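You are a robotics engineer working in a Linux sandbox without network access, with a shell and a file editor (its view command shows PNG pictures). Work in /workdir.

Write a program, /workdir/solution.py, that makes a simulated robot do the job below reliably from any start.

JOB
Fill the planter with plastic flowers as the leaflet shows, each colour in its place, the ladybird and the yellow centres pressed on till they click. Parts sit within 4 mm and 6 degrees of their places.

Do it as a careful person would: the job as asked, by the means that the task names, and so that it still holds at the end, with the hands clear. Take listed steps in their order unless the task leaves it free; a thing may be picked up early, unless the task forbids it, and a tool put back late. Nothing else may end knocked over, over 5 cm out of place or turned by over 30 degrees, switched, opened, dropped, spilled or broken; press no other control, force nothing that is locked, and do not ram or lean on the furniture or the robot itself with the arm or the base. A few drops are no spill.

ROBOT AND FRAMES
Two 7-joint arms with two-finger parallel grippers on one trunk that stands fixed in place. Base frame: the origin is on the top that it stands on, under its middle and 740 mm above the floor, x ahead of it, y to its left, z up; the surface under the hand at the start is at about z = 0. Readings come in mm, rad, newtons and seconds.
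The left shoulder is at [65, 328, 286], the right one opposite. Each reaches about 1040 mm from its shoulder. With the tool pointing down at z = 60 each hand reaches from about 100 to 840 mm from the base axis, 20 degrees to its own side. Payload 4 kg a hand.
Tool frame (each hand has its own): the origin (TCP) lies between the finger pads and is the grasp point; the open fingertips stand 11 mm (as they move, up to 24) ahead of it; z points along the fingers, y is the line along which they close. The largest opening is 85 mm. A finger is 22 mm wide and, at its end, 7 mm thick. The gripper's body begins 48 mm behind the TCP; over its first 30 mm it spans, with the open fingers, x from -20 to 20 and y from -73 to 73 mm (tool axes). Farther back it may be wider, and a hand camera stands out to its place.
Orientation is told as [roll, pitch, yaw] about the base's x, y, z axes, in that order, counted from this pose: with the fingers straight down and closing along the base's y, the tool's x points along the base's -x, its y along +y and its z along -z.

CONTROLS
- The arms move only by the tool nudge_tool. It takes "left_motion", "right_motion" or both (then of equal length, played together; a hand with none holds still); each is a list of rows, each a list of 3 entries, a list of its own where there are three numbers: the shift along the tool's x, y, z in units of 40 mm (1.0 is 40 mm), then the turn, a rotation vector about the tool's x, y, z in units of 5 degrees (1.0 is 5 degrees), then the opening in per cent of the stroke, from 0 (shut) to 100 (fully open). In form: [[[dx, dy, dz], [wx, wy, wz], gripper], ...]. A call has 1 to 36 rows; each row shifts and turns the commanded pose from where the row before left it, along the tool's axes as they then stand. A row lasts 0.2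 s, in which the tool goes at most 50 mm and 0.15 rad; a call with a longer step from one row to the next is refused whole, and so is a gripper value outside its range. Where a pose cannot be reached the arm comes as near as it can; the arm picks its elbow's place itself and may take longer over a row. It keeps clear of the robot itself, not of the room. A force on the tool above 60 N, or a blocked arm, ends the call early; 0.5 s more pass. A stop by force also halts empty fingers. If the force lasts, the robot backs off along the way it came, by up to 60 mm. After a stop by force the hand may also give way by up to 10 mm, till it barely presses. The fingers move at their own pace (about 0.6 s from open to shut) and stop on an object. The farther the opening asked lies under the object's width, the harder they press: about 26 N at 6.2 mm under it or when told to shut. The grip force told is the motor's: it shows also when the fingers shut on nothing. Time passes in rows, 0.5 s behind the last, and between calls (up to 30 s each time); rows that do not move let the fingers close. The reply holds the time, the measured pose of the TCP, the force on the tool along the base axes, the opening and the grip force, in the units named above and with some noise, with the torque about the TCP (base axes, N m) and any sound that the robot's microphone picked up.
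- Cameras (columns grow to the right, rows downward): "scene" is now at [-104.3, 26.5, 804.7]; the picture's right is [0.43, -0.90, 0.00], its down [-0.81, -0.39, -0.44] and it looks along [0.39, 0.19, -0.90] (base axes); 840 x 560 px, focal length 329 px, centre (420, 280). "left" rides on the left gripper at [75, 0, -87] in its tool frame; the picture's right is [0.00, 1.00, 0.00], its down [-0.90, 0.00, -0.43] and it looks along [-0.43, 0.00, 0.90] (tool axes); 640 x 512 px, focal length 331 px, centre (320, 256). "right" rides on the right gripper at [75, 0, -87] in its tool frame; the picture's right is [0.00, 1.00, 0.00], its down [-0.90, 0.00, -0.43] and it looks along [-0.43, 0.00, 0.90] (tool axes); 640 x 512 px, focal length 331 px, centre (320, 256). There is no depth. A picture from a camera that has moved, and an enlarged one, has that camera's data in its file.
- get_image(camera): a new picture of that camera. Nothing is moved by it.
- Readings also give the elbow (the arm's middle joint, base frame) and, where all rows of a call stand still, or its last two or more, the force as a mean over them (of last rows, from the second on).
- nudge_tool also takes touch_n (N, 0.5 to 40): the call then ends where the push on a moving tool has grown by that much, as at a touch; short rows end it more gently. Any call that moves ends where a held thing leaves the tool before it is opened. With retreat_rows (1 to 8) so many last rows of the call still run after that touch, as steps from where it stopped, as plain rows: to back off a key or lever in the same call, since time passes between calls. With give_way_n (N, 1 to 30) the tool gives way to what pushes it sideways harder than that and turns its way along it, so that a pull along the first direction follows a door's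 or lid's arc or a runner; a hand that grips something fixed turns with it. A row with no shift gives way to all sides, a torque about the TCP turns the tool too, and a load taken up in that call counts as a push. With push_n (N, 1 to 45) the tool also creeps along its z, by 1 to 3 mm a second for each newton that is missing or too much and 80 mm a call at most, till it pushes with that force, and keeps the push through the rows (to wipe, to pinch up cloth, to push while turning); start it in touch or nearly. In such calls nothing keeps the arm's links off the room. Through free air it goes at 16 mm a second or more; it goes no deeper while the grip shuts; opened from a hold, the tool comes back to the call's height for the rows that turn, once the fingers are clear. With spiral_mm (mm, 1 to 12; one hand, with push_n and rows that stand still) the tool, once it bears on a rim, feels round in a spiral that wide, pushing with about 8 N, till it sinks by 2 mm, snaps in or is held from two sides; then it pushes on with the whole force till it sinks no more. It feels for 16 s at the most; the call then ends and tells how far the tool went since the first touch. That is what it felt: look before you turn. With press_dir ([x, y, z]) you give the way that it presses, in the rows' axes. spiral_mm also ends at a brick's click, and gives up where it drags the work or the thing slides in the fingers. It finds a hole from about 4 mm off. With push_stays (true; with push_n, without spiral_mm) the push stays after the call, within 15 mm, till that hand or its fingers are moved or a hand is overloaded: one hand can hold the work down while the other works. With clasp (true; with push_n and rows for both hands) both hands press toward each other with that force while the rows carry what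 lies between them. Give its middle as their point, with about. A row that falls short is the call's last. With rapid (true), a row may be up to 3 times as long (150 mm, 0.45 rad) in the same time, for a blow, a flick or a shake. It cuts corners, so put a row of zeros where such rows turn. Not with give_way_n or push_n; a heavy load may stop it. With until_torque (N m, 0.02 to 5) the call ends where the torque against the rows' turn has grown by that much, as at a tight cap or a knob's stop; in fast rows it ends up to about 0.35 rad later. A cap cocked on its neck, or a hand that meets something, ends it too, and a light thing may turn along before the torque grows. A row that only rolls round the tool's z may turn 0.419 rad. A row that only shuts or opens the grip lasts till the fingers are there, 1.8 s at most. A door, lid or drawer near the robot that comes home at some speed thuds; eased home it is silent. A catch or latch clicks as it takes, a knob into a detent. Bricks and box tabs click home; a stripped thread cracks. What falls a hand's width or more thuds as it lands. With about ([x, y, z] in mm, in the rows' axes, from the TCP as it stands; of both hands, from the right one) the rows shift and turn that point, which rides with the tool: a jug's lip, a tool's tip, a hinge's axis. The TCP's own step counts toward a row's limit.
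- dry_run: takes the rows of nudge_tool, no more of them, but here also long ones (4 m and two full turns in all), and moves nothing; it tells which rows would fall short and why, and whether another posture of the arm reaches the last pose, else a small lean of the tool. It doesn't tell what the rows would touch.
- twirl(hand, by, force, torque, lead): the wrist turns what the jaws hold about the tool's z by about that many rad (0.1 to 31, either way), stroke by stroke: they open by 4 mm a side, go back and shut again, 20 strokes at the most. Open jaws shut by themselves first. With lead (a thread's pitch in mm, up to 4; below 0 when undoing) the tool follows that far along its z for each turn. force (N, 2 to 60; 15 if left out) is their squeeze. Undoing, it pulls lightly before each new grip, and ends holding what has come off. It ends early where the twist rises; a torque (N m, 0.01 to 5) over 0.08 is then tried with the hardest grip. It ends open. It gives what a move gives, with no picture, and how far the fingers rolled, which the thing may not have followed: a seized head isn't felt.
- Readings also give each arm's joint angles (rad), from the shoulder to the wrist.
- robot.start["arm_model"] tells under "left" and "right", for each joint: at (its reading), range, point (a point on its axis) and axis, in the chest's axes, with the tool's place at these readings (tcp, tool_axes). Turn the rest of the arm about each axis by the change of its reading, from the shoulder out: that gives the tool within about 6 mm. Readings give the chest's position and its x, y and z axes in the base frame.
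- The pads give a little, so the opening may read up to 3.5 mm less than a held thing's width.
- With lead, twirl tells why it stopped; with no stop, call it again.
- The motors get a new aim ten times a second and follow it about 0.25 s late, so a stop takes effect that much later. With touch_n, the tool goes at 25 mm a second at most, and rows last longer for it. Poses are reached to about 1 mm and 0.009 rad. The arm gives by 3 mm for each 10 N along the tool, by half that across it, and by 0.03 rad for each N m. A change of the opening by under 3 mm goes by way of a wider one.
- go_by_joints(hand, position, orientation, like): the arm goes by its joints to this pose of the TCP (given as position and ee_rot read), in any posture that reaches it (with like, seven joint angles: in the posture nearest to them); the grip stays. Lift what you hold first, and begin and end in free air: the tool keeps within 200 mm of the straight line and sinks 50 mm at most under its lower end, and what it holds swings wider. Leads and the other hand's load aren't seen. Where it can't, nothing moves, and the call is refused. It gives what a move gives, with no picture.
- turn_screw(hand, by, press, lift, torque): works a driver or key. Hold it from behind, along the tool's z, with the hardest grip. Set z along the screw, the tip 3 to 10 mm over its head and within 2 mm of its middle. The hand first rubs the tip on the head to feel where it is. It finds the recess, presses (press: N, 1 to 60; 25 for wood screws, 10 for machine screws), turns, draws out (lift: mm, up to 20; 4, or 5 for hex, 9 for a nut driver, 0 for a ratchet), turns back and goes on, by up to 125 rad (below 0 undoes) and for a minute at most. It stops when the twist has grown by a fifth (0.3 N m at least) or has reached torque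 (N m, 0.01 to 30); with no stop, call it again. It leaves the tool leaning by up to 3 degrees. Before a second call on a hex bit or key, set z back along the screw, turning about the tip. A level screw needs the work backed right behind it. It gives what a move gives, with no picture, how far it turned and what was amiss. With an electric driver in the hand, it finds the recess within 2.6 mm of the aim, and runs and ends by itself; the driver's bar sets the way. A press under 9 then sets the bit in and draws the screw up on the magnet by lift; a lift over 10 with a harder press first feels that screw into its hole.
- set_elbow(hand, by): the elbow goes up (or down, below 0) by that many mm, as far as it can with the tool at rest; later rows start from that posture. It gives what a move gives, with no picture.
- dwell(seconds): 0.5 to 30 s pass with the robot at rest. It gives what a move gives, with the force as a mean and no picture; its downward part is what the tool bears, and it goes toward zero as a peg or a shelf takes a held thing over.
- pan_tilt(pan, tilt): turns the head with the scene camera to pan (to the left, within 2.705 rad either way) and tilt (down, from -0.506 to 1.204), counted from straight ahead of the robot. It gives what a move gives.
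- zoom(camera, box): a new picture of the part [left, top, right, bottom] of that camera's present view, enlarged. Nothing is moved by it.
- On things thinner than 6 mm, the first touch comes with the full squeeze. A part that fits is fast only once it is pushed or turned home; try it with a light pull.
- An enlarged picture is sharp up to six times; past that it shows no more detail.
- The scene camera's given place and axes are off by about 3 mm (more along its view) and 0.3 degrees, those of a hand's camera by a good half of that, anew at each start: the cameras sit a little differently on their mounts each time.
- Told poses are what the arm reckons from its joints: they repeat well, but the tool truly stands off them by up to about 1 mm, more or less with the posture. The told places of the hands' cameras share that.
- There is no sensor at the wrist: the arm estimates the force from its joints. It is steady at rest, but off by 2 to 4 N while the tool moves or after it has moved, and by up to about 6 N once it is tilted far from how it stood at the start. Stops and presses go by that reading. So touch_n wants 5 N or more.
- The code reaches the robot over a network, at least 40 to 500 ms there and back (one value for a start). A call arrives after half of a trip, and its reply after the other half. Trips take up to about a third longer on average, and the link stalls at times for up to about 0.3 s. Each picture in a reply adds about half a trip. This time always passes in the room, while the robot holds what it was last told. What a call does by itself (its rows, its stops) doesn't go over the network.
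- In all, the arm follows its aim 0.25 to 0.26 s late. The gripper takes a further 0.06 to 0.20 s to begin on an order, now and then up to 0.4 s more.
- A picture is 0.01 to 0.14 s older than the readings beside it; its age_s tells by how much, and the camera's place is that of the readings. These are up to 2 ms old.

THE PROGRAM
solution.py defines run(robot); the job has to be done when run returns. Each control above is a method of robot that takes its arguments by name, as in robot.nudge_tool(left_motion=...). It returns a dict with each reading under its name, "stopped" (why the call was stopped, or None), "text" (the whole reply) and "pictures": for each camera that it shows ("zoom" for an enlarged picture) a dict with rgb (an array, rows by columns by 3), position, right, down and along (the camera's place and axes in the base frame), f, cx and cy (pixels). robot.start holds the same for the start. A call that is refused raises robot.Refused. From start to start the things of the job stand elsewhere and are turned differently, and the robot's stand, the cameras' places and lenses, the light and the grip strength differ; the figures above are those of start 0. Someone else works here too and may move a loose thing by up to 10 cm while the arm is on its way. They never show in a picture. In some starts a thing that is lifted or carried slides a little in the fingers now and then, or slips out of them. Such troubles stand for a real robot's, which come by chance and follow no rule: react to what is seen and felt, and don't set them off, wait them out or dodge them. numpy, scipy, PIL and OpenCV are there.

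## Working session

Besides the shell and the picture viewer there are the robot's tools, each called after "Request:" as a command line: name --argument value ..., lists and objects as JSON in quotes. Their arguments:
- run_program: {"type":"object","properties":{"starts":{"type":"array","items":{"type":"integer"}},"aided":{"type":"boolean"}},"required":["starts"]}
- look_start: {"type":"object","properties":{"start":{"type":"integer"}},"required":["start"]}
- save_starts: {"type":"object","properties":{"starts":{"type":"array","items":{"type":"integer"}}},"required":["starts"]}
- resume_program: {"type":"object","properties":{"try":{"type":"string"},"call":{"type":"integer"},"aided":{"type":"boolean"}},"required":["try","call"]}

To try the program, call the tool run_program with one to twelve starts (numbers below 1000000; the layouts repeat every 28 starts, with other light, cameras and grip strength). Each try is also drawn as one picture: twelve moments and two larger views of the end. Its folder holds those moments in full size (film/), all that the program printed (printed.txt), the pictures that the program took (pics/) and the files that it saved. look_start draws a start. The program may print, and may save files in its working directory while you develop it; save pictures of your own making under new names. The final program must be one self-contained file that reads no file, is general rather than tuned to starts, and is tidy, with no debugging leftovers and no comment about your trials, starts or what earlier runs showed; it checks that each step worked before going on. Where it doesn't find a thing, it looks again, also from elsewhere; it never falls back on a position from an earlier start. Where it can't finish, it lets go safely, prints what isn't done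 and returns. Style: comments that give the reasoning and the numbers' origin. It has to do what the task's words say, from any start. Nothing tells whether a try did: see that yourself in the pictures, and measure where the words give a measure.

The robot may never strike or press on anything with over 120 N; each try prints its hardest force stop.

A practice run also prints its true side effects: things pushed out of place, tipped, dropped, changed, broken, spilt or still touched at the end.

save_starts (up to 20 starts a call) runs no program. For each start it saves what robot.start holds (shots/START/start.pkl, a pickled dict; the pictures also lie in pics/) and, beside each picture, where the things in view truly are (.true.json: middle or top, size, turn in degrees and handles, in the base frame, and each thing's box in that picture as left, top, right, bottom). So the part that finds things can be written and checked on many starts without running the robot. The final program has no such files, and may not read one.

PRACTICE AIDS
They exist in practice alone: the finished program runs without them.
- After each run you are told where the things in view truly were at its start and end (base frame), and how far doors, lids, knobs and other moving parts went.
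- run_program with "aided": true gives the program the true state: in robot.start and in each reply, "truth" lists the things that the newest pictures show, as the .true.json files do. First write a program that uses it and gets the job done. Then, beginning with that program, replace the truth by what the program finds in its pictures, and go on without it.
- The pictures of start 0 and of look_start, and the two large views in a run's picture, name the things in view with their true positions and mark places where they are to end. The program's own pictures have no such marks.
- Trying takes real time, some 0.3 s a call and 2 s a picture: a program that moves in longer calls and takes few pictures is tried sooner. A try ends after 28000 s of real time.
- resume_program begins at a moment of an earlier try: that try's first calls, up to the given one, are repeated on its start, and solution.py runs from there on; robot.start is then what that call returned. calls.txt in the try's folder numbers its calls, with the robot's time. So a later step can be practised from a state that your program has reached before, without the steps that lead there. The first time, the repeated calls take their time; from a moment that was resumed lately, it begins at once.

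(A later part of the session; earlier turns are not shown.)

```bash
cd /workdir && cat src/a_kit.py src/b_parts.py src/c_vision.py
```

```text
"""Builds the flower planter kit as its leaflet shows.

The scene camera finds the parts and reads the leaflet. The fits are only 0.3 mm
loose, with lead-ins of about 1.4 mm, so every part and every seat is measured again
from close by, by fitting its outline in a calibrated hand camera. Lengths are in mm,
angles in rad, and a pose is a 4 x 4 matrix in the base frame.
"""
import functools
import itertools
import math
from collections import Counter, namedtuple

import cv2
import numpy as np
from scipy.optimize import least_squares, linear_sum_assignment
from scipy.spatial.distance import cdist
from scipy.spatial.transform import Rotation

# ---------------------------------------------------------------- geometry

UP = np.array([0.0, 0.0, 1.0])
CLOCK = np.arange(-6, 6) * math.pi / 6  # twelve directions all round
FINGERS_DOWN = np.diag([-1.0, 1.0, -1.0])  # the tool's axes at roll = pitch = yaw = 0


class Setback(Exception):
    """A step did not work out; the caller looks again and retries."""


def misgiving(failures):
    """The cost of trying again what has failed so often."""
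    return 2 * (4 ** failures - 1)


def wrap(angle, period=2 * math.pi):
    return (angle + period / 2) % period - period / 2


def norm(vector):
    return float(np.linalg.norm(vector))


def turn(vector):
    return cv2.Rodrigues(np.asarray(vector, float))[0]


def turn_vector(matrix):
    return Rotation.from_matrix(matrix).as_rotvec()


def heading(angle):
    return np.array([math.cos(angle), math.sin(angle), 0.0])


def bearing(vector):
    return math.atan2(vector[1], vector[0])


def pose_of(position, axes=np.eye(3)):
    pose = np.eye(4)
    pose[:3, :3], pose[:3, 3] = axes, position
    return pose


def upright(position, yaw=0.0):
    return pose_of(position, turn(UP * yaw))


def shifted(pose, shift):
    return pose_of(pose[:3, 3] + shift, pose[:3, :3])


def inverse(pose):
    return pose_of(-pose[:3, :3].T @ pose[:3, 3], pose[:3, :3].T)


def carry(pose, points):
    return np.asarray(points, float) @ pose[:3, :3].T + pose[:3, 3]


def yaw_of(pose):
    return bearing(pose[:3, 0])


def tilt_of(pose):
    return math.acos(np.clip(pose[2, 2], -1, 1))


def apart(a, b):
    """Level distance between two poses."""
    return norm(a[:2, 3] - b[:2, 3])


def turned_alike(a, b):
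    """Whether two poses are turned by less than 25 degrees against each other."""
    return norm(a[:3, :3] - b[:3, :3]) < 0.6


def tool_axes(yaw, lean=0.0):
    """Fingers down, turned by yaw, then leant about the line on which they close."""
    return turn(UP * yaw) @ FINGERS_DOWN @ turn([0, lean, 0])


def lathe(profile, x=0.0, y=0.0, sides=36):
    """Corners of a convex round body, from (radius, height) pairs."""
    angles = np.arange(sides) * 2 * math.pi / sides
    return np.array([[x + r * math.cos(a), y + r * math.sin(a), z]
                     for r, z in profile for a in angles])


def block(xs, ys, zs):
    return np.array(list(itertools.product(xs, ys, zs)), float)


# ---------------------------------------------------------------- the kit
# Sizes are measured in close-up pictures. Each body's origin is the middle of its underside.

TRUST = 0.62  # share of an outline that must be found to believe in a thing


class Kind:
    """A sort of part.

    pieces: convex bodies that make up its shape; folds: how often it looks alike in a full
    turn (0: round); spins: the tool's yaws that can grip it; handles: the rings that the
    fingers may close on, the first of them if it stands upright."""

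    def __init__(self, name, pieces, folds=0, spins=range(0, 360, 15), handles=None):
        self.name, self.pieces, self.folds = name, pieces, folds
        self.spins = np.radians(spins)
        self.corners = np.vstack(pieces)
        self.handles = [lathe([ring]) for ring in handles] if handles else [self.corners]
        self.height = self.corners[:, 2].max()
        self.radius = np.hypot(*self.corners[:, :2].T).max()
        self.size = max(self.radius, self.height / 2)
        self.tipping = math.atan2(self.radius, self.height / 2)  # from less tilt, it falls back
        self.trust = 0.72 if self.size < 15 else TRUST  # many things are small and nearly round

    def tint(self, colour):
        """The colour class that shows it in close views."""
        return "greenish" if self in STEMS else colour

    def alike(self):
        """The turns about its axis that leave it as it was."""
        return np.linspace(0, 2 * math.pi, self.folds or 24, endpoint=False)

    def middle(self, pose):
        return carry(pose, UP * self.height / 2)

    def bottom(self, pose):
        return carry(pose, self.corners)[:, 2].min()

    def resting(self, axes, place):
        """Its pose with these axes, its middle over the place and its lowest point level with it."""
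        pose = pose_of(place - axes[:, 2] * self.height / 2, axes)
        return shifted(pose, UP * (place[2] - self.bottom(pose)))


def stem_pieces(length):
    return [lathe([(5, 0), (6, 1), (6, STEM_STEP)]),
            lathe([(4.5, STEM_STEP), (4.5, length - STEM_TIP)]),
            lathe([(3, length - STEM_TIP), (3, length - 1.3), (1.7, length)])]


STEM_STEP, STEM_TIP = 58.0, 20.0  # length of the thick foot and of the thin tip
DOME = [(1, 0), (1, 8.5), (0.95, 10), (0.85, 11), (0.63, 12), (0.15, 13)]
LEAF = np.array([[x, side * half, 1.8 + 0.27 * x + face]
                 for x, half in [(7, 3.8), (10, 7.2), (13, 9.4), (17, 10.1), (21, 8.9), (25, 5.7),
                                 (30.6, 0.2)] for side in (-1, 1) for face in (0, 3.2)])
PETAL = np.vstack([lathe([(8.7, 0), (9.2, 3), (8.9, 9), (7.3, 11.3), (5.5, 12.4)], x=15.9),
                   [[0, 0, 0], [0, 0, 8]]])

# A stem is held by its middle section with its tip well short of the palm. A collar is
# held across its hub, a head between one petal and the two opposite it, and the ladybird
# anywhere but on its bump of a head.
TALL = Kind("tall stem", stem_pieces(144), handles=[(4.5, 101), (4.5, 76), (6, 42), (6, 14)])
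SHORT = Kind("short stem", stem_pieces(104), handles=[(4.5, 76), (6, 42), (6, 14)])
COLLAR = Kind("leaf collar", [lathe([(10, 0), (10, 14)]), LEAF, LEAF * [-1, 1, 1]],
              folds=2, spins=(0, 180))
HEAD = Kind("head", [PETAL @ turn(UP * k * 0.4 * math.pi) for k in range(5)],
            folds=5, spins=range(18, 360, 36))
CENTRE = Kind("centre", [lathe([(9 * r, z) for r, z in DOME])])
LADYBIRD = Kind("ladybird", [lathe([(10.4 * r, z) for r, z in DOME])], folds=1,
                spins=[side + off for side in (0, 180) for off in range(-45, 46, 15)])
STEMS, SNAPS, ON_STEMS = (TALL, SHORT), (CENTRE, LADYBIRD), (COLLAR, HEAD, CENTRE)
HEAD_COLOURS = ("red", "white", "purple", "orange", "pink")
# The ladybird's black head and spots: distance from its axis, degrees from its x, radius.
MARKINGS = [(7.6, 0, 2.6)] + [(r, side * a, 1.2) for r, a in [(3.7, 65), (7.2, 108), (6.15, 150)]
                              for side in (-1, 1)]

PLANTER_TOP, HOLE_RIM, HOLE_FLOOR = 40.0, 38.4, 12.0  # the dark rim lies under the lead-in
PLANTER = [np.vstack([lathe([(14, 0), (14, PLANTER_TOP)], x, y, 24)
                      for x in (-141, 141) for y in (-23, 23)])]
PLANTER_FACE = [PLANTER[0][PLANTER[0][:, 2] > 0]]  # its glossy sides mirror the table
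HOLES = np.array([[x, 10.0, HOLE_RIM] for x in range(-120, 121, 60)])
HOLE = [lathe([(6.3, 0)])]
PEG_AT = np.array([-90.0, -21.0, PLANTER_TOP])
PEG = [lathe([(3, 0), (3, 5.8), (1.8, 7)])]
SNAP_DEPTH = 7.0  # how far the peg or a stem's tip goes into its cap
RACK_TOP, RACK_FLOOR = 38.0, 6.0
RACK = [block((-113, 113), (-25, 25), (0, RACK_TOP))]
# The leaflet is an A3 board leaning back by 30 degrees. In its view from above, the five
# yellow centres make a level row; its origin is on the table under the middle one.
DOT_HEIGHT, DOT_PITCH, LEAFLET_LEAN = 59.5, 23.6, math.radians(30)
LEAFLET_MIDDLE = 134.0
LEAFLET = [block((x - 34, x - 19), LEAFLET_MIDDLE + np.array([-211, 211]), (0, 1.74 * (x + 15)))
           for x in range(0, 150, 15)]


class Part:
    """A loose part. One that has `fallen` may lie any way up."""

    def __init__(self, kind, colour, pose, fallen=False):
        self.kind, self.colour, self.pose, self.fallen = kind, colour, pose, fallen
        self.failed = []  # holds that did not work

    def middle(self):
        return self.kind.middle(self.pose)


class Seat:
    """Where a part belongs, in the planter's frame. `depth` is how far the part slides
    after first meeting what takes it, and `stem` is the kind of stem in its hole."""

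    def __init__(self, kind, colour, hole=None):
        self.kind, self.colour, self.hole = kind, colour, hole
        self.filled = self.home = self.checked = False
        self.attempts = self.looks = self.unseen = 0
        self.failed = []  # holds with which a part could not be seated
        if kind is LADYBIRD:
            self.stem, self.depth, self.place = None, SNAP_DEPTH, upright(PEG_AT, -math.pi / 2)
            return
        self.stem = SHORT if hole % 2 else TALL
        if kind in STEMS:
            entry, self.depth = PLANTER_TOP, PLANTER_TOP - HOLE_FLOOR
        else:
            entry = HOLE_FLOOR + self.stem.height
            self.depth = {COLLAR: TALL.height - STEM_STEP, HEAD: STEM_TIP, CENTRE: SNAP_DEPTH}[kind]
        self.place = upright([*HOLES[hole, :2], entry - self.depth])

    def __str__(self):
        where = "" if self.hole is None else f" of flower {self.hole + 1}"
        return f"{self.colour} {self.kind.name}{where}"


def seats_in_order(colours):
    """The leaflet's steps 2 to 4. Within a step, low parts go first, so that the hand
    never has to work between taller neighbours."""
    low_first = (1, 3, 0, 2, 4)
    seats = [Seat(LADYBIRD, "red")]
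    seats += [Seat(SHORT if hole % 2 else TALL, "green", hole) for hole in low_first]
    seats += [Seat(COLLAR, "teal", hole) for hole in (0, 2, 4)]
    for hole in low_first:
        seats += [Seat(HEAD, colours[hole], hole), Seat(CENTRE, "yellow", hole)]
    return seats


# ---------------------------------------------------------------- pictures

# Pictures are scaled so that the table top gets this colour. Hue (degrees) and strength
# are then taken in the plane (log red/green, log blue/green) about the colour of white
# plastic. Each entry gives the hue sector that a colour fills and its least strength.
TABLE_RGB = np.array([170.0, 153.0, 120.0])
NEUTRAL = (0.05, -0.12)
HUES = {"red": (-22, 17, 0.55), "pink": (17, 48, 0.25), "purple": (48, 100, 0.24),
        "blue": (105, 160, 0.2), "teal": (160, 205, 0.3), "green": (210, 258, 0.4),
        "yellow": (260, 292, 0.42), "orange": (292, 338, 0.55)}


class View:
    """One picture with its camera. `mount` corrects the camera's told place and axes."""

    def __init__(self, picture, mount=np.zeros(6)):
        self.rgb = np.asarray(picture["rgb"], np.float32)
        self.f = picture["f"]
        self.centre = np.array([picture["cx"], picture["cy"]]) - 0.5
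        self.size = np.array(self.rgb.shape[1::-1])
        axes = np.array([picture["right"], picture["down"], picture["along"]]).T
        self.told = pose_of(picture["position"], Rotation.from_matrix(axes).as_matrix())
        self.remount(mount)
        self.gain = np.ones(3, np.float32)
        self.hidden = np.zeros(self.rgb.shape[:2], np.uint8)
        self._tints = None

    def remount(self, mount):
        camera = self.told @ pose_of(mount[:3], turn(mount[3:]))
        self.eye, self.axes = camera[:3, 3], camera[:3, :3]

    def project(self, points):
        local = (np.asarray(points, float) - self.eye) @ self.axes
        return self.centre + self.f * local[..., :2] / np.maximum(local[..., 2:], 1.0)

    def on_level(self, pixels, z):
        """Where the rays through these pixels meet the height z."""
        flat = (np.asarray(pixels, float) - self.centre) / self.f
        rays = flat @ self.axes[:, :2].T + self.axes[:, 2]
        return self.eye + rays * (z - self.eye[2]) / np.minimum(rays[..., 2:], -1e-3)

    def scale(self, point):
        """Pixels to the millimetre at this point."""
        return self.f / max((point - self.eye) @ self.axes[:, 2], 1.0)

    def shows(self, pixels):
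        inside = ((pixels >= 1) & (pixels <= self.size - 2)).all(axis=-1)
        return inside & (pick(self.hidden, pixels) == 0)

    def cover(self, pieces, pose=np.eye(4), grow=0.0):
        """Mask of what these convex pieces cover, widened by `grow` mm."""
        mask = np.zeros(self.rgb.shape[:2], np.uint8)
        for piece in pieces:
            points = carry(pose, piece)
            if ((points - self.eye) @ self.axes[:, 2]).min() > 10:
                hull = cv2.convexHull(self.project(points).round().astype(np.int32))
                cv2.fillConvexPoly(mask, hull, 1)
                if grow:
                    width = int(2 * grow * self.scale(points.mean(axis=0)))
                    cv2.polylines(mask, [hull], True, 1, min(max(width, 1), 250))
        return mask

    def hide(self, pieces, pose):
        self.hidden |= self.cover(pieces, pose, 0.6)

    def balance(self, table_points):
        """Evens out exposure and colour cast, given points where the table is bare."""
        pixels = self.project(table_points)
        found = pick(self.rgb, pixels[self.shows(pixels)]) + 4
        warmth = np.log(found[:, 0] / found[:, 2])
        found = found[(warmth > -0.02) & (warmth < 0.75) & (found[:, 1] > 55)]
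        if len(found) > 30:
            self.gain = (TABLE_RGB / np.median(found, axis=0)).astype(np.float32)
            self._tints = None

    def tints(self):
        """Per pixel: log red/green, log blue/green, log brightness against the table."""
        if self._tints is None:
            logs = np.log((cv2.GaussianBlur(self.rgb, (0, 0), 0.7) + 4) * self.gain)
            self._tints = np.dstack([logs[..., 0] - logs[..., 1], logs[..., 2] - logs[..., 1],
                                     logs.max(axis=2) - math.log(TABLE_RGB[0])])
        return self._tints

    def colour(self, name):
        tints = self.tints()
        a, b, light = tints[..., 0] - NEUTRAL[0], tints[..., 1] - NEUTRAL[1], tints[..., 2]
        strength = np.hypot(a, b)
        if name == "white":
            mask = (b - a > -0.08) & (strength < 0.3) & (light > -0.4)
        elif name == "greenish":  # a glossy stem seen end on mirrors what is under it
            mask = tints[..., :2].max(axis=2) < -0.08
        else:
            low, high, least = HUES[name]
            hue = np.degrees(np.arctan2(b, a))
            mask = ((hue - low) % 360 < high - low) & (strength > least) & (light > -1.7)
        return (mask & (self.hidden == 0)).astype(np.uint8)


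def pick(image, pixels):
    """The nearest pixels' values; beyond the border, the border's."""
    columns = np.clip(np.rint(pixels[..., 0]), 0, image.shape[1] - 1).astype(int)
    rows = np.clip(np.rint(pixels[..., 1]), 0, image.shape[0] - 1).astype(int)
    return image[rows, columns]


def sample(image, pixels):
    """Interpolated values for a two-dimensional array of pixels."""
    pixels = np.asarray(pixels, np.float32)
    return cv2.remap(np.asarray(image, np.float32), pixels[..., 0], pixels[..., 1],
                     cv2.INTER_LINEAR, borderMode=cv2.BORDER_REPLICATE)


def disc(radius):
    side = 2 * max(int(round(radius)), 1) + 1
    return cv2.getStructuringElement(cv2.MORPH_ELLIPSE, (side, side))


def blobs(mask, least):
    """The pixels of each connected patch with at least so many of them, largest first."""
    count, labels, stats, _ = cv2.connectedComponentsWithStats(mask, connectivity=4)
    for label in sorted(range(1, count), key=lambda k: -stats[k, 4]):
        x, y, w, h, area = stats[label]
        if area >= least:
            yield np.argwhere(labels[y:y + h, x:x + w] == label)[:, ::-1] + [x, y]


# ---------------------------------------------------------------- outline fitting

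def outline(view, pieces, pose, spacing):
    """Points of a body (its own frame) on its outline, and their normals in the picture."""
    hulls = []
    for piece in pieces:
        pixels = view.project(carry(pose, piece))
        order = cv2.convexHull(pixels.astype(np.float32), returnPoints=False)[:, 0]
        order = np.append(order, order[0])
        edges = np.diff(pixels[order], axis=0)
        lengths = np.maximum(np.hypot(*edges.T), 1e-6)
        normals = edges[:, ::-1] * [1, -1] / lengths[:, None]
        hulls.append((piece[order], lengths, normals, (pixels[order[:-1]] * normals).sum(axis=1)))
    step = spacing * view.scale(pose[:3, 3])
    all_points, all_normals = [], []
    for index, (corners, lengths, normals, _) in enumerate(hulls):
        marks = np.append(0, np.cumsum(lengths))
        along = np.arange(step / 2, marks[-1], step)
        points = np.column_stack([np.interp(along, marks, column) for column in corners.T])
        normals = normals[np.searchsorted(marks, along) - 1]
        beyond = view.project(carry(pose, points)) + normals * step / 2
        keep = view.shows(beyond) & view.shows(beyond - normals * step)
        for other, (_, _, sides, offsets) in enumerate(hulls):
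            if other != index:
                keep &= (beyond @ sides.T - offsets).max(axis=1) > 0
        all_points.append(points[keep])
        all_normals.append(normals[keep])
    return np.vstack(all_points), np.vstack(all_normals)


def likeness(view, pieces, pose):
    """How much each pixel looks like the body rather than like what surrounds it (0 to 1).
    The colours are learnt from the picture itself, so light and background do not matter."""
    inside = (view.cover(pieces, pose) > 0) & (view.hidden == 0)
    around = (view.cover(pieces, pose, 7) > 0) & ~inside
    cells = np.clip((view.tints() + [1.6, 1.6, 2.4]) / [0.05, 0.05, 0.2], 0, [63, 63, 15])
    cells = cells.astype(np.int32) @ np.array([64 * 16, 16, 1], np.int32)
    shares = []
    for region in (inside, around):
        counts = np.bincount(cells[region], minlength=64 * 64 * 16).reshape(64, 64, 16)
        counts = cv2.GaussianBlur(counts.astype(np.float32), (0, 0), 0.7)
        shares.append(counts.ravel() / max(region.sum(), 1))
    return (shares[0] / (shares[0] + shares[1] + 1e-6))[cells].astype(np.float32)


def step_across(profiles, band):
    """At each place along the profiles, the mean of `band` values before it less that after it."""
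    sums = np.cumsum(profiles, axis=1)
    return (2 * sums[:, band:-band] - sums[:, :-2 * band] - sums[:, 2 * band:]) / band


def find_edges(view, inside, pixels, normals, reach, scale, pale):
    """Along each normal, how far off (px) the body ends, and how clearly (0 to 1)."""
    band = max(int(1.2 * scale), 2)
    steps = np.arange(-int(reach * scale) - band - 1, int(reach * scale) + band + 2)
    lines = pixels[:, None] + normals[:, None] * steps[:, None]
    drop, places = step_across(sample(inside, lines), band), steps[band:-band] + 0.5
    if pale:
        # The sides of a white part mirror the table, so its edge shows only by being sharp.
        fine = max(band // 3, 1)
        along = normals[:, None, ::-1] * [1, -1]
        logs = np.log(sum(sample(view.rgb, lines + k * along) for k in (-1.5, 0, 1.5)) + 24)
        sharp = (step_across(logs, fine)[:, band - fine:fine - band]
                 - step_across(logs, band) * fine / band)
        sharp = np.linalg.norm(sharp, axis=2)
        drop = 0.2 * drop + sharp / (sharp + 0.08)
    best = np.argmax(drop - 0.15 * np.abs(places) / places[-1], axis=1)
    # The colour classes say which edge it is; the colour's steepest change says where.
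    change = np.square(np.diff(sample(view.rgb, lines), axis=1)).sum(axis=2)
    near = np.abs(places - places[best, None]) <= max(0.3 * scale, 1.5)
    weights = np.square(change[:, band:band + len(places)]) * near + 1e-6 * near
    return (weights * places).sum(axis=1) / weights.sum(axis=1), drop[np.arange(len(best)), best]


def fit(views, pieces, pose, doubt, colour=None, reach=4.0, above=-np.inf, spacing=1.0,
        axes=np.eye(3), pivot=np.zeros(3), pale=False, slack=0.6):
    """Moves a body until its outline lies on the edges in all the views.

    `doubt` is how far the first guess may be off: three shifts and three turns along
    `axes`, about its point `pivot`. Only the body above the height `above` is used.
    Returns the pose and the share of the outline that found its edge within `slack` mm."""
    doubt = np.kron(np.eye(2), axes) * doubt
    moved, share = np.zeros(6), 0.0
    for span in (reach, reach, max(reach / 2, 2.5 * slack), 2.5 * slack, 2 * slack):
        slopes, gaps, clarity, limits = [], [], [], []
        for view in views:
            points, normals = outline(view, pieces, pose, spacing)
            keep = points[:, 2] > above
            if keep.sum() < 6:
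                continue
            points, normals = carry(pose, points[keep]), normals[keep]
            pixels, scale = view.project(points), view.scale(points.mean(axis=0))
            inside = view.colour(colour) if colour else likeness(view, pieces, pose)
            gap, clear = find_edges(view, inside, pixels, normals, span, scale, pale)
            slope = np.column_stack([((view.project(points + 0.1 * axis) - pixels) * normals)
                                     .sum(axis=1) for axis in np.eye(3)]) * 10 / scale
            slopes.append(np.hstack([slope, np.cross(points - carry(pose, pivot), slope)]))
            gaps.append(gap / scale)
            clarity.append(clear)
            limits.append(np.full(len(gap), slack + 1.0 / scale))
        if not slopes:
            return pose, 0.0
        slopes, gaps = np.vstack(slopes) @ doubt, np.concatenate(gaps)
        clear = np.concatenate(clarity) > 0.3
        step = np.zeros(6)
        for width in (span, span / 2, span / 4, span / 4):
            # Neighbouring edge points err together, so each counts as good to 0.5 mm only.
            weights = clear / (1 + ((gaps - slopes @ step) / width) ** 2) ** 2 / 0.5 ** 2
            step = np.linalg.solve(slopes.T * weights @ slopes + np.eye(6),
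                                   slopes.T * weights @ gaps - moved)
        moved += step
        share = float(np.mean(clear & (np.abs(gaps - slopes @ step) < np.concatenate(limits))))
        step = doubt @ step
        pose = pose_of(carry(pose, pivot) + step[:3], turn(step[3:]) @ pose[:3, :3]) @ pose_of(-pivot)
    return pose, share
```

```bash
cd /workdir && cat src/d_find.py src/f_table.py
```

```text
# ---------------------------------------------------------------- finding things

def locate(view, mask, pieces, pose, span, yaws=(0.0,), grain=1.5, above=-np.inf):
    """Tries level shifts (up to `span`) and turns, for the pose at which the mask is set
    just inside the body's outline and not outside. Returns that pose and its score."""
    mask = cv2.GaussianBlur(mask.astype(np.float32), (0, 0),
                            max(0.4 * grain * view.scale(pose[:3, 3]), 0.5))
    steps = np.arange(-int(span / grain), int(span / grain) + 1) * grain
    shifts = block(steps, steps, [0])
    best, best_score = pose, -1.0
    for yaw in yaws:
        trial = pose_of(pose[:3, 3], turn(UP * yaw) @ pose[:3, :3])
        points, normals = outline(view, pieces, trial, 1.5 * grain)
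        keep = points[:, 2] > above
        if keep.sum() < 4:
            continue
        points = carry(trial, points[keep])
        inward = normals[keep] * -grain * view.scale(points.mean(axis=0))
        pixels = view.project(points + shifts[:, None])
        scores = (pick(mask, pixels + inward) - pick(mask, pixels - inward)).mean(axis=1)
        scores -= 0.03 * np.linalg.norm(shifts, axis=1) / span  # a tie goes to the nearer
        if scores.max() > best_score:
            best, best_score = shifted(trial, shifts[scores.argmax()]), float(scores.max())
    return best, best_score


def filled_share(view, pieces, pose, colour):
    """How much of the body's area in the picture has the colour."""
    area = (view.cover(pieces, pose) > 0) & (view.hidden == 0)
    return float(view.colour(colour)[area].mean()) if area.any() else 0.0


def refine(views, kind, colour, pose, doubt, **options):
    """`fit` for a part. A stem is too thin to learn its colours from a rough guess."""
    return fit(views, kind.pieces, pose, np.array(doubt) * ([1] * 5 + [kind.folds > 1]),
               "greenish" if kind in STEMS else None, pale=colour == "white", **options)


def sunk(kind):
    """The height on an upright part below which it may be hidden in a hole."""
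    return RACK_TOP if kind in STEMS else -np.inf


def spot(view, kind, colour, guess, span):
    """Looks for an upright part near the guess. Returns its pose and a trust from 0 to 1."""
    yaws = np.arange(0, 2 * math.pi / kind.folds, 0.105) if kind.folds > 1 else np.zeros(1)
    colour = kind.tint(colour)
    pose, score = locate(view, view.colour(colour), kind.pieces, guess, span, yaws - yaws.mean(),
                         above=sunk(kind))
    # Against a background of much the same hue, the guess itself may be the better start.
    fits = []
    for start in [pose, guess] if score > 0.2 else [guess]:
        if not fits or fits[0][1] < 0.8:
            fits.append(refine([view], kind, colour, start, [3, 3, 0.5, 0, 0, 0.1], above=sunk(kind)))
    pose, share = max(fits, key=lambda result: result[1])
    # Glare can whiten more than half of a glossy part.
    if filled_share(view, kind.pieces, pose, colour) < (0.45 if colour == "white" else 0.2):
        return pose, 0.0
    if kind is LADYBIRD:
        pose, match = face_ladybird(view, pose)
        share *= match > 0.3
    return pose, share


class Stencil:
    """Slides a part's silhouette over a coarse copy of a colour mask, near a guessed place.
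    What is hidden counts neither for nor against a match."""

    def __init__(self, view, mask, kind, guess):
        self.view, self.kind = view, kind
        self.cell = max((0.6 + kind.size / 30) * view.scale(guess), 1.0)
        self.votes = cv2.resize(2.0 * mask - (view.hidden == 0), None, fx=1 / self.cell,
                                fy=1 / self.cell, interpolation=cv2.INTER_AREA).astype(np.float32)
        cells = np.indices(self.votes.shape)[::-1].transpose(1, 2, 0)
        away = np.linalg.norm(cells * self.cell - view.project(guess), axis=2) / view.scale(guess)
        self.far = away > max(kind.size, 40)

    def match(self, pose):
        """The best score for the part turned as in this pose, and the pixel of its middle."""
        pieces = [self.view.project(carry(pose, piece)) / self.cell for piece in self.kind.pieces]
        corner = np.vstack(pieces).min(axis=0)
        stencil = np.zeros((np.ptp(np.vstack(pieces), axis=0)[::-1] + 2).astype(int), np.float32)
        for piece in pieces:
            cv2.fillConvexPoly(stencil, cv2.convexHull(np.int32((piece - corner) * 8)), 1, shift=3)
        anchor = self.view.project(self.kind.middle(pose)) / self.cell - corner
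        scores = cv2.filter2D(self.votes, -1, stencil, anchor=tuple(int(a) for a in anchor),
                              borderType=cv2.BORDER_CONSTANT)
        _, score, _, place = cv2.minMaxLoc(scores - 1e6 * self.far)
        return score, (place + anchor % 1 + 0.5) * self.cell - 0.5


def way_up(view, kind, pose):
    """Evidence (-1 to 1) for this way up: a cap that lies upside down shows its dark bore."""
    def brightness(points):
        return np.median(pick(view.rgb.sum(axis=2), view.project(carry(pose, points))))

    if kind in SNAPS and pose[2, 2] < -0.7:
        bore, face = lathe([(1.5, 0), (2.5, 0)]), lathe([(6, 0), (7.5, 0)])
        return 1.0 if brightness(bore) < 0.75 * brightness(face) else -1.0
    return 0.0


def spot_fallen(views, kind, colour, guess, floor):
    """Looks for a part that may lie any way up, near this point. All the ways are ranked by
    their silhouettes, and the best are fitted. `floor` tells the height under a point."""
    tint = kind.tint(colour)
    masks = [view.colour(tint) for view in views]
    stencils = [Stencil(view, mask, kind, guess) for view, mask in zip(views, masks)]

    def placed(axes, middle):
        pose = kind.resting(axes, np.array([*middle[:2], floor(middle)]))
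        scores, pixels = zip(*(stencil.match(pose) for stencil in stencils))
        levels = np.arange(170.0) if len(views) > 1 else kind.middle(pose)[2:]
        rays = [view.on_level(pixel, levels[:, None]) for view, pixel in zip(views, pixels)]
        crossing = np.linalg.norm(rays[0] - rays[-1], axis=1).argmin()
        return sum(scores), axes, np.mean(rays, axis=0)[crossing]

    def overlap(pose):
        shares = []
        for view, mask in zip(views, masks):
            area = view.cover(kind.pieces, pose)
            near = mask & view.cover(kind.pieces, pose, 10)
            either = max(np.count_nonzero(area & (view.hidden == 0) | near), 0.7 * area.sum(), 1)
            shares.append(np.count_nonzero(area & mask) / either)
        return (max(shares) + np.mean(shares)) / 2

    def rate(pose, share, penalty):
        penalty -= 0.2 * np.mean([way_up(view, kind, pose) for view in views])
        results.append((share + overlap(pose) - penalty, pose, share))

    rolls = np.arange(0, 2 * math.pi / kind.folds - 0.1, 0.31) if kind.folds > 1 else [0.0]
    results = []
    for tilt in np.radians([0, 50, 70, 90, 110, 130] if kind in STEMS else [0, 35, 90, 145, 180]):
        yaws = np.arange(0, 6.2, 0.07 if kind in STEMS else 0.35) if math.sin(tilt) > 0.1 else [0.0]
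        ranked = sorted((placed(turn(UP * yaw) @ turn([0, tilt, 0]) @ turn(UP * roll), guess)
                         for yaw in yaws for roll in rolls), key=lambda way: -way[0])
        reverse = [way for way in ranked if way[1][:, 2] @ ranked[0][1][:, 2] < -0.5]
        for _, axes, middle in ranked[:1] + reverse[:1]:
            score, _, middle = placed(axes, middle)
            if score <= 0:
                continue
            if abs(math.sin(2 * tilt)) < 0.1:
                rest = kind.resting(axes, np.array([*middle[:2], floor(middle)]))
                rest, _ = fit(views, kind.pieces, rest, [4, 4, 0, 0, 0, 0.2], tint, 6.0)
                rate(*refine(views, kind, colour, rest, [2, 2, 0.05, 0, 0, 0.1], reach=3.0), 0.0)
            # Lying on or against something is less likely, and has more freedom to fit.
            pose = pose_of(middle - axes[:, 2] * kind.height / 2, axes)
            pose, share = refine(views, kind, colour, pose, [4, 4, 4, 0.15, 0.15, 0.2],
                                 reach=6.0, axes=axes, pivot=UP * kind.height / 2)
            rate(pose, share, 0.15 + min(0.06 * abs(kind.bottom(pose) - floor(middle)), 0.3))
    if not results:
        return upright(guess), 0.0
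    _, pose, share = max(results, key=lambda result: result[0])
    log('   fallen', sorted([(round(r[0], 2), round(np.degrees(tilt_of(r[1]))), round(kind.bottom(r[1]))) for r in results])[::-1][:4], 'overlap %.2f' % overlap(pose))  #DBG
    return pose, share * (overlap(pose) > 0.5)


def face_ladybird(view, pose):
    """Turns the pose to where the black markings match, and says how well they do."""
    angles = np.radians(np.arange(360))
    rings = np.array([[r * heading(a) for a in angles] for r in np.arange(2.5, 8.6, 0.5)])
    pattern = np.any([np.linalg.norm(rings - r * heading(math.radians(a)), axis=2) < size
                      for r, a, size in MARKINGS], axis=0).astype(float)
    pixels = view.project(carry(pose, rings + UP * 12.5))
    dull = -sample(view.rgb[..., 0] - view.rgb[..., 1], pixels)
    dull = np.maximum(dull, np.median(dull) * 0.7)  # so that shading on the red doesn't count
    pattern, dull = pattern - pattern.mean(), dull - dull.mean()
    matches = [(np.roll(pattern, k, axis=1) * dull).sum() for k in range(360)]
    return (pose @ upright([0, 0, 0], angles[np.argmax(matches)]),
            max(matches) / (norm(pattern) * norm(dull) + 1e-6))


def spot_dark(view, pieces, guess, span):
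    """The place of a hole or of the peg, both dark on the pale planter; None if not there."""
    blue = view.rgb[..., 2]
    around = pick(blue, view.project(guess + lathe([(14, 0), (20, 0)])))
    dark = (blue < 0.62 * np.median(around)) & (view.colour("greenish") == 0)
    pose, score = locate(view, dark, pieces, upright(guess), span, grain=1.0)
    if score < 0.45:
        return None
    pose, share = fit([view], pieces, pose, [2, 2, 0, 0, 0, 0], reach=1.5, spacing=0.5)
    return pose[:3, 3] if share > 0.7 else None


def planter_through(marks, places):
    """The planter's pose that brings its own points `marks` nearest to these places."""
    a, b = np.array(marks) @ [1, 1j, 0], np.array(places) @ [1, 1j, 0]
    yaw = float(np.angle(np.vdot(a - a.mean(), b - b.mean())))
    origin = b.mean() - a.mean() * np.exp(1j * yaw)
    return upright([origin.real, origin.imag, 0], yaw)


def planter_blue(view):
    """The blue mask with the marbling's white streaks closed."""
    scale = view.f / (view.eye[2] - PLANTER_TOP)
    return cv2.morphologyEx(view.colour("blue"), cv2.MORPH_CLOSE, disc(7 * scale))


def planter_guesses(view):
    """Rough poses of the blue patches that are about as large as the planter."""
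    guesses = []
    for pixels in blobs(planter_blue(view), 400):
        points = view.on_level(pixels, 0.75 * PLANTER_TOP)[:, :2].astype(np.float32)
        (x, y), (a, b), angle = cv2.minAreaRect(points)
        misfit = abs(max(a, b) - 315) + 2 * abs(min(a, b) - 80)
        if misfit < 160:
            guesses.append((misfit, upright([x, y, 0], math.radians(angle + 90 * (a < b)))))
    return [pose for _, pose in sorted(guesses, key=lambda guess: guess[0])]


def planter_by_holes(view, guess):
    """The row of holes lies off the middle, which tells the planter's ends apart."""
    guess, _ = locate(view, planter_blue(view), PLANTER, guess, 75, np.arange(-5, 6) * 0.02, 3)
    for yaw in (0, math.pi):
        pose = guess @ upright([0, 0, 0], yaw)
        found = [(hole, spot_dark(view, HOLE, carry(pose, hole), 8)) for hole in HOLES]
        found = [pair for pair in found if pair[1] is not None]
        if len(found) >= 3:
            return planter_through(*zip(*found))
    return None


def standing_stems(view):
    """Rough places of stems that stand in the rack: upright green lines that begin at its top."""
    green = cv2.GaussianBlur(view.colour("green").astype(np.float32), (0, 0), 0.6)
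    feet = view.on_level(np.argwhere(green > 0.5)[:, ::-1], RACK_TOP) * [1, 1, 0]
    feet = np.unique(np.round(feet[np.hypot(*feet[:, :2].T) < 1100] / 1.5), axis=0) * 1.5
    near = (view.eye - feet) * [1, 1, 0]
    near /= np.linalg.norm(near, axis=1, keepdims=True) + 1e-6
    side = np.cross(near, UP)

    def greenness(offset, heights):
        lines = (feet + offset)[:, None] + np.outer(heights, UP)
        return pick(green, view.project(lines)).mean(axis=1)

    shaft = np.arange(RACK_TOP, 95, 4)
    scores = (greenness(0, shaft) - 0.5 * greenness(near * 9, [RACK_TOP, RACK_TOP - 4])
              - 0.4 * (greenness(side * 10, shaft) + greenness(side * -10, shaft)))
    places = []
    while len(scores) and scores.max() > 0.55:
        places.append(feet[scores.argmax()] + UP * RACK_FLOOR)
        scores[np.linalg.norm(feet - places[-1], axis=1) < 30] = 0
    return places


def spot_stem(view, place):
    """Kind, pose and trust of the stem that stands near this place."""
    pose, _ = spot(view, SHORT, "green", upright(place), 12)
    beyond = carry(pose, np.outer(np.arange(SHORT.height + 10, TALL.height - 5), UP))
    kind = TALL if pick(view.colour("green"), view.project(beyond)).mean() > 0.5 else SHORT
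    return (kind, *spot(view, kind, "green", pose, 12))


def read_leaflet(view):
    """Finds the row of five yellow centres in the leaflet's view from above. Returns the
    leaflet's pose and the petals' colours from the ladybird's end on, or None."""
    dots = [view.on_level(pixels.mean(axis=0), DOT_HEIGHT)
            for pixels in blobs(view.colour("yellow"), 8)]
    dots = np.array(dots[:120]).reshape(-1, 3)
    for first, last in itertools.permutations(dots, 2):
        row = np.linspace(first, last, 5)
        yaw = bearing(last - first) + math.pi / 2
        if (abs(norm(last - first) - 4 * DOT_PITCH) > 6 or heading(yaw) @ (first - view.eye) < 0
                or np.linalg.norm(row[:, None] - dots, axis=2).min(axis=1).max() > 1.5):
            continue
        pose = upright(row[2] * [1, 1, 0], yaw)
        board = pose[:3, :3] @ turn([0, LEAFLET_LEAN - math.pi / 2, 0])
        petals = view.project(row[:, None] + lathe([(6, 0), (7.5, 0)]) @ board.T)
        votes = np.array([pick(view.colour(name), petals).mean(axis=1) for name in HEAD_COLOURS])
        flowers, chosen = linear_sum_assignment(-votes.T)
        if np.sort(votes[chosen, flowers])[1] < 0.15:  # four sure colours settle the fifth
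            continue
        return pose, [HEAD_COLOURS[k] for k in chosen]
    return None


# ---------------------------------------------------------------- the table

CELL = 2.0  # of the map of heights; what pictures show is kept at twice that
MAP_CORNER, MAP_SHAPE = np.array([-300.0, -1100.0]), (640, 1100)
TABLE_LENGTH = 1800.0
TALLEST = 290.0  # nothing on the tables stands higher than the leaflets
MAST = block((-190, 10), (-35, 35), (0, 900))  # carries the scene camera
MARGINS = (2, 6, 12, 20)  # sideways clearances by which poses are graded


def cells_of(points):
    """Map cells as (column, row): rows run along x and columns along y."""
    return ((np.asarray(points)[..., :2] - MAP_CORNER) / CELL)[..., ::-1]


class Table:
    """What is known of the table: the kit's parts, and how high anything else may stand."""

    def __init__(self, arms):
        self.parts, self.seats = [], []
        self.bases = [arm.shoulder[:2] for arm in arms]
        self.columns = [MAST] + [lathe([(LINK_RADIUS, 700)], *base) for base in self.bases]
        self.planter = self.rack = self.leaflet = None
        self.ground = np.zeros((MAP_SHAPE[0] // 2, MAP_SHAPE[1] // 2, 3))
        self.ground[..., :2] = np.indices(self.ground.shape[:2]).transpose(1, 2, 0) * 2 * CELL
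        self.ground[..., :2] += MAP_CORNER
        self.ceiling = np.full(self.ground.shape[:2], TALLEST, np.float32)
        # The robot stands on the table, so the strip just ahead of it is mostly bare top.
        self.bare = block(np.arange(70, 430, 8), np.arange(-230, 230, 8), [0])
        self.edge = None

    def bodies(self, but=()):
        """Pieces and pose of everything recognised."""
        found = [(pieces, pose) for pieces, pose in [(PLANTER, self.planter), (RACK, self.rack)]
                 if pose is not None]
        found += [(part.kind.pieces, part.pose) for part in self.parts if part not in but]
        found += [(seat.kind.pieces, self.planter @ seat.place)
                  for seat in self.seats if seat.filled and seat not in but]
        return found

    def enter(self, part):
        """Adds a part. The rack is known by the row of stems in it."""
        self.parts = [other for other in self.parts
                      if norm(other.middle() - part.middle()) > 12] + [part]
        feet = np.array([other.pose[:3, 3] for other in self.parts
                         if other.kind in STEMS and not other.fallen])
        if part.kind in STEMS and len(feet) == 5:
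            along = np.linalg.svd(feet - feet.mean(axis=0))[2][0]
            self.rack = upright(feet.mean(axis=0) * [1, 1, 0], bearing(along))

    def bare_mask(self, view):
        """Grows the known bare places up to where the colour changes in a step: light tints
        the top only gradually."""
        tints = cv2.GaussianBlur(view.tints(), (0, 0), 1.2)
        table = np.log(TABLE_RGB[[0, 2]] / TABLE_RGB[1])
        a, b = tints[..., 0] - table[0], tints[..., 1] - table[1]
        step = np.maximum(np.hypot(*np.gradient(a - b)), 0.7 * np.hypot(*np.gradient(a + b)))
        even = ((step < 0.016) & (a - b > -0.13) & (a - b < 0.3) & (np.abs(a + b) < 0.15)
                & (tints[..., 2] > -1.0) & (view.hidden == 0))
        even = cv2.morphologyEx(even.astype(np.uint8), cv2.MORPH_OPEN, disc(1))
        count, labels = cv2.connectedComponents(even, connectivity=4)
        seeds = view.project(self.bare)
        votes = np.bincount(pick(labels, seeds[view.shows(seeds)]), minlength=count)
        votes[0] = 0
        mask = (votes > max(30, 0.08 * votes.max()))[labels].astype(np.uint8)
        return cv2.dilate(cv2.morphologyEx(mask, cv2.MORPH_CLOSE, disc(4)), disc(2))

    def carve(self, view):
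        """A ray that ends on the bare top passed over everything on its way."""
        mask = self.bare_mask(view)
        pixels = view.project(self.ground)
        seen = self.ground[view.shows(pixels) & (pick(mask, pixels) > 0)]
        if self.edge is None:
            self.bare = seen[::2]
            self.edge = np.zeros((0, 1, 2), np.float32)
        self.edge = cv2.convexHull(np.vstack([self.edge, seen[:, None, :2].astype(np.float32)]))
        for pieces, pose in self.bodies():  # these are put into the map by their own shapes
            mask |= view.cover(pieces, pose, 9)
        # How far out each ray is known to be free; an arm's base hides what lies behind it.
        sight = mask * np.float32(1e4)
        for base in self.bases:
            covered = view.cover([lathe([(LINK_RADIUS, 0), (LINK_RADIUS, 200)], *base)], grow=6)
            sight = np.maximum(sight, covered * np.float32(norm(base - view.eye[:2])))
        distance = np.linalg.norm((self.ground - view.eye)[..., :2], axis=2)
        for z in (200, 150, 110, 80, 55, 35, 20, 0):
            pixels = view.project(self.ground + UP * z)
            free = view.shows(pixels) & (pick(sight, pixels) > distance) & (z < view.eye[2] - 50)
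            self.ceiling[free & (self.ceiling > z)] = z

    def corner(self):
        """Where the walls meet that run behind the table and along its right end."""
        if self.edge is None:
            raise Setback("the table has not been seen")
        x, y = self.edge.reshape(-1, 2).T
        return np.array([x.max(), max(y.min(), y.max() - TABLE_LENGTH)])

    def holds(self, point, inset=0.0):
        return cv2.pointPolygonTest(self.edge, (float(point[0]), float(point[1])), True) >= inset

    def floor(self, point):
        """The height of what a thing at this point lies on."""
        for (body,), pose in [(PLANTER, self.planter), (RACK, self.rack)]:
            size = body.max(axis=0)
            if pose is not None and (np.abs(carry(inverse(pose), point)) < size)[:2].all():
                return size[2]
        return 0.0

    def heights(self, but=(), margins=MARGINS):
        """For each sideways margin, the map of the heights to stay above."""
        heights = cv2.resize(self.ceiling, MAP_SHAPE[::-1], interpolation=cv2.INTER_NEAREST)
        fixed = [(self.columns, np.eye(4))] + [(LEAFLET, self.leaflet)] * (self.leaflet is not None)
        for pieces, pose in self.bodies(but) + fixed:
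            for piece in pieces:
                points = carry(pose, piece)
                area = np.zeros(MAP_SHAPE, np.uint8)
                cv2.fillConvexPoly(area, cv2.convexHull(cells_of(points).round().astype(np.int32)), 1)
                heights[(area > 0) & (heights < points[:, 2].max())] = points[:, 2].max()
        column, row = cells_of(self.corner()).astype(int)
        heights[row + 2:] = heights[:, :max(column - 2, 0)] = 2000
        return {margin: cv2.dilate(heights, disc(margin / CELL)) for margin in margins}


def intrusion(heights, points):
    """How far the points would have to rise to be clear; below 0 if they are."""
    return float((pick(heights, cells_of(points)) - points[:, 2]).max())


def clearance(maps, points):
    """The widest sideways margin that the points keep, or 0."""
    return max([0] + [margin for margin, heights in maps.items() if intrusion(heights, points) < 0])
```

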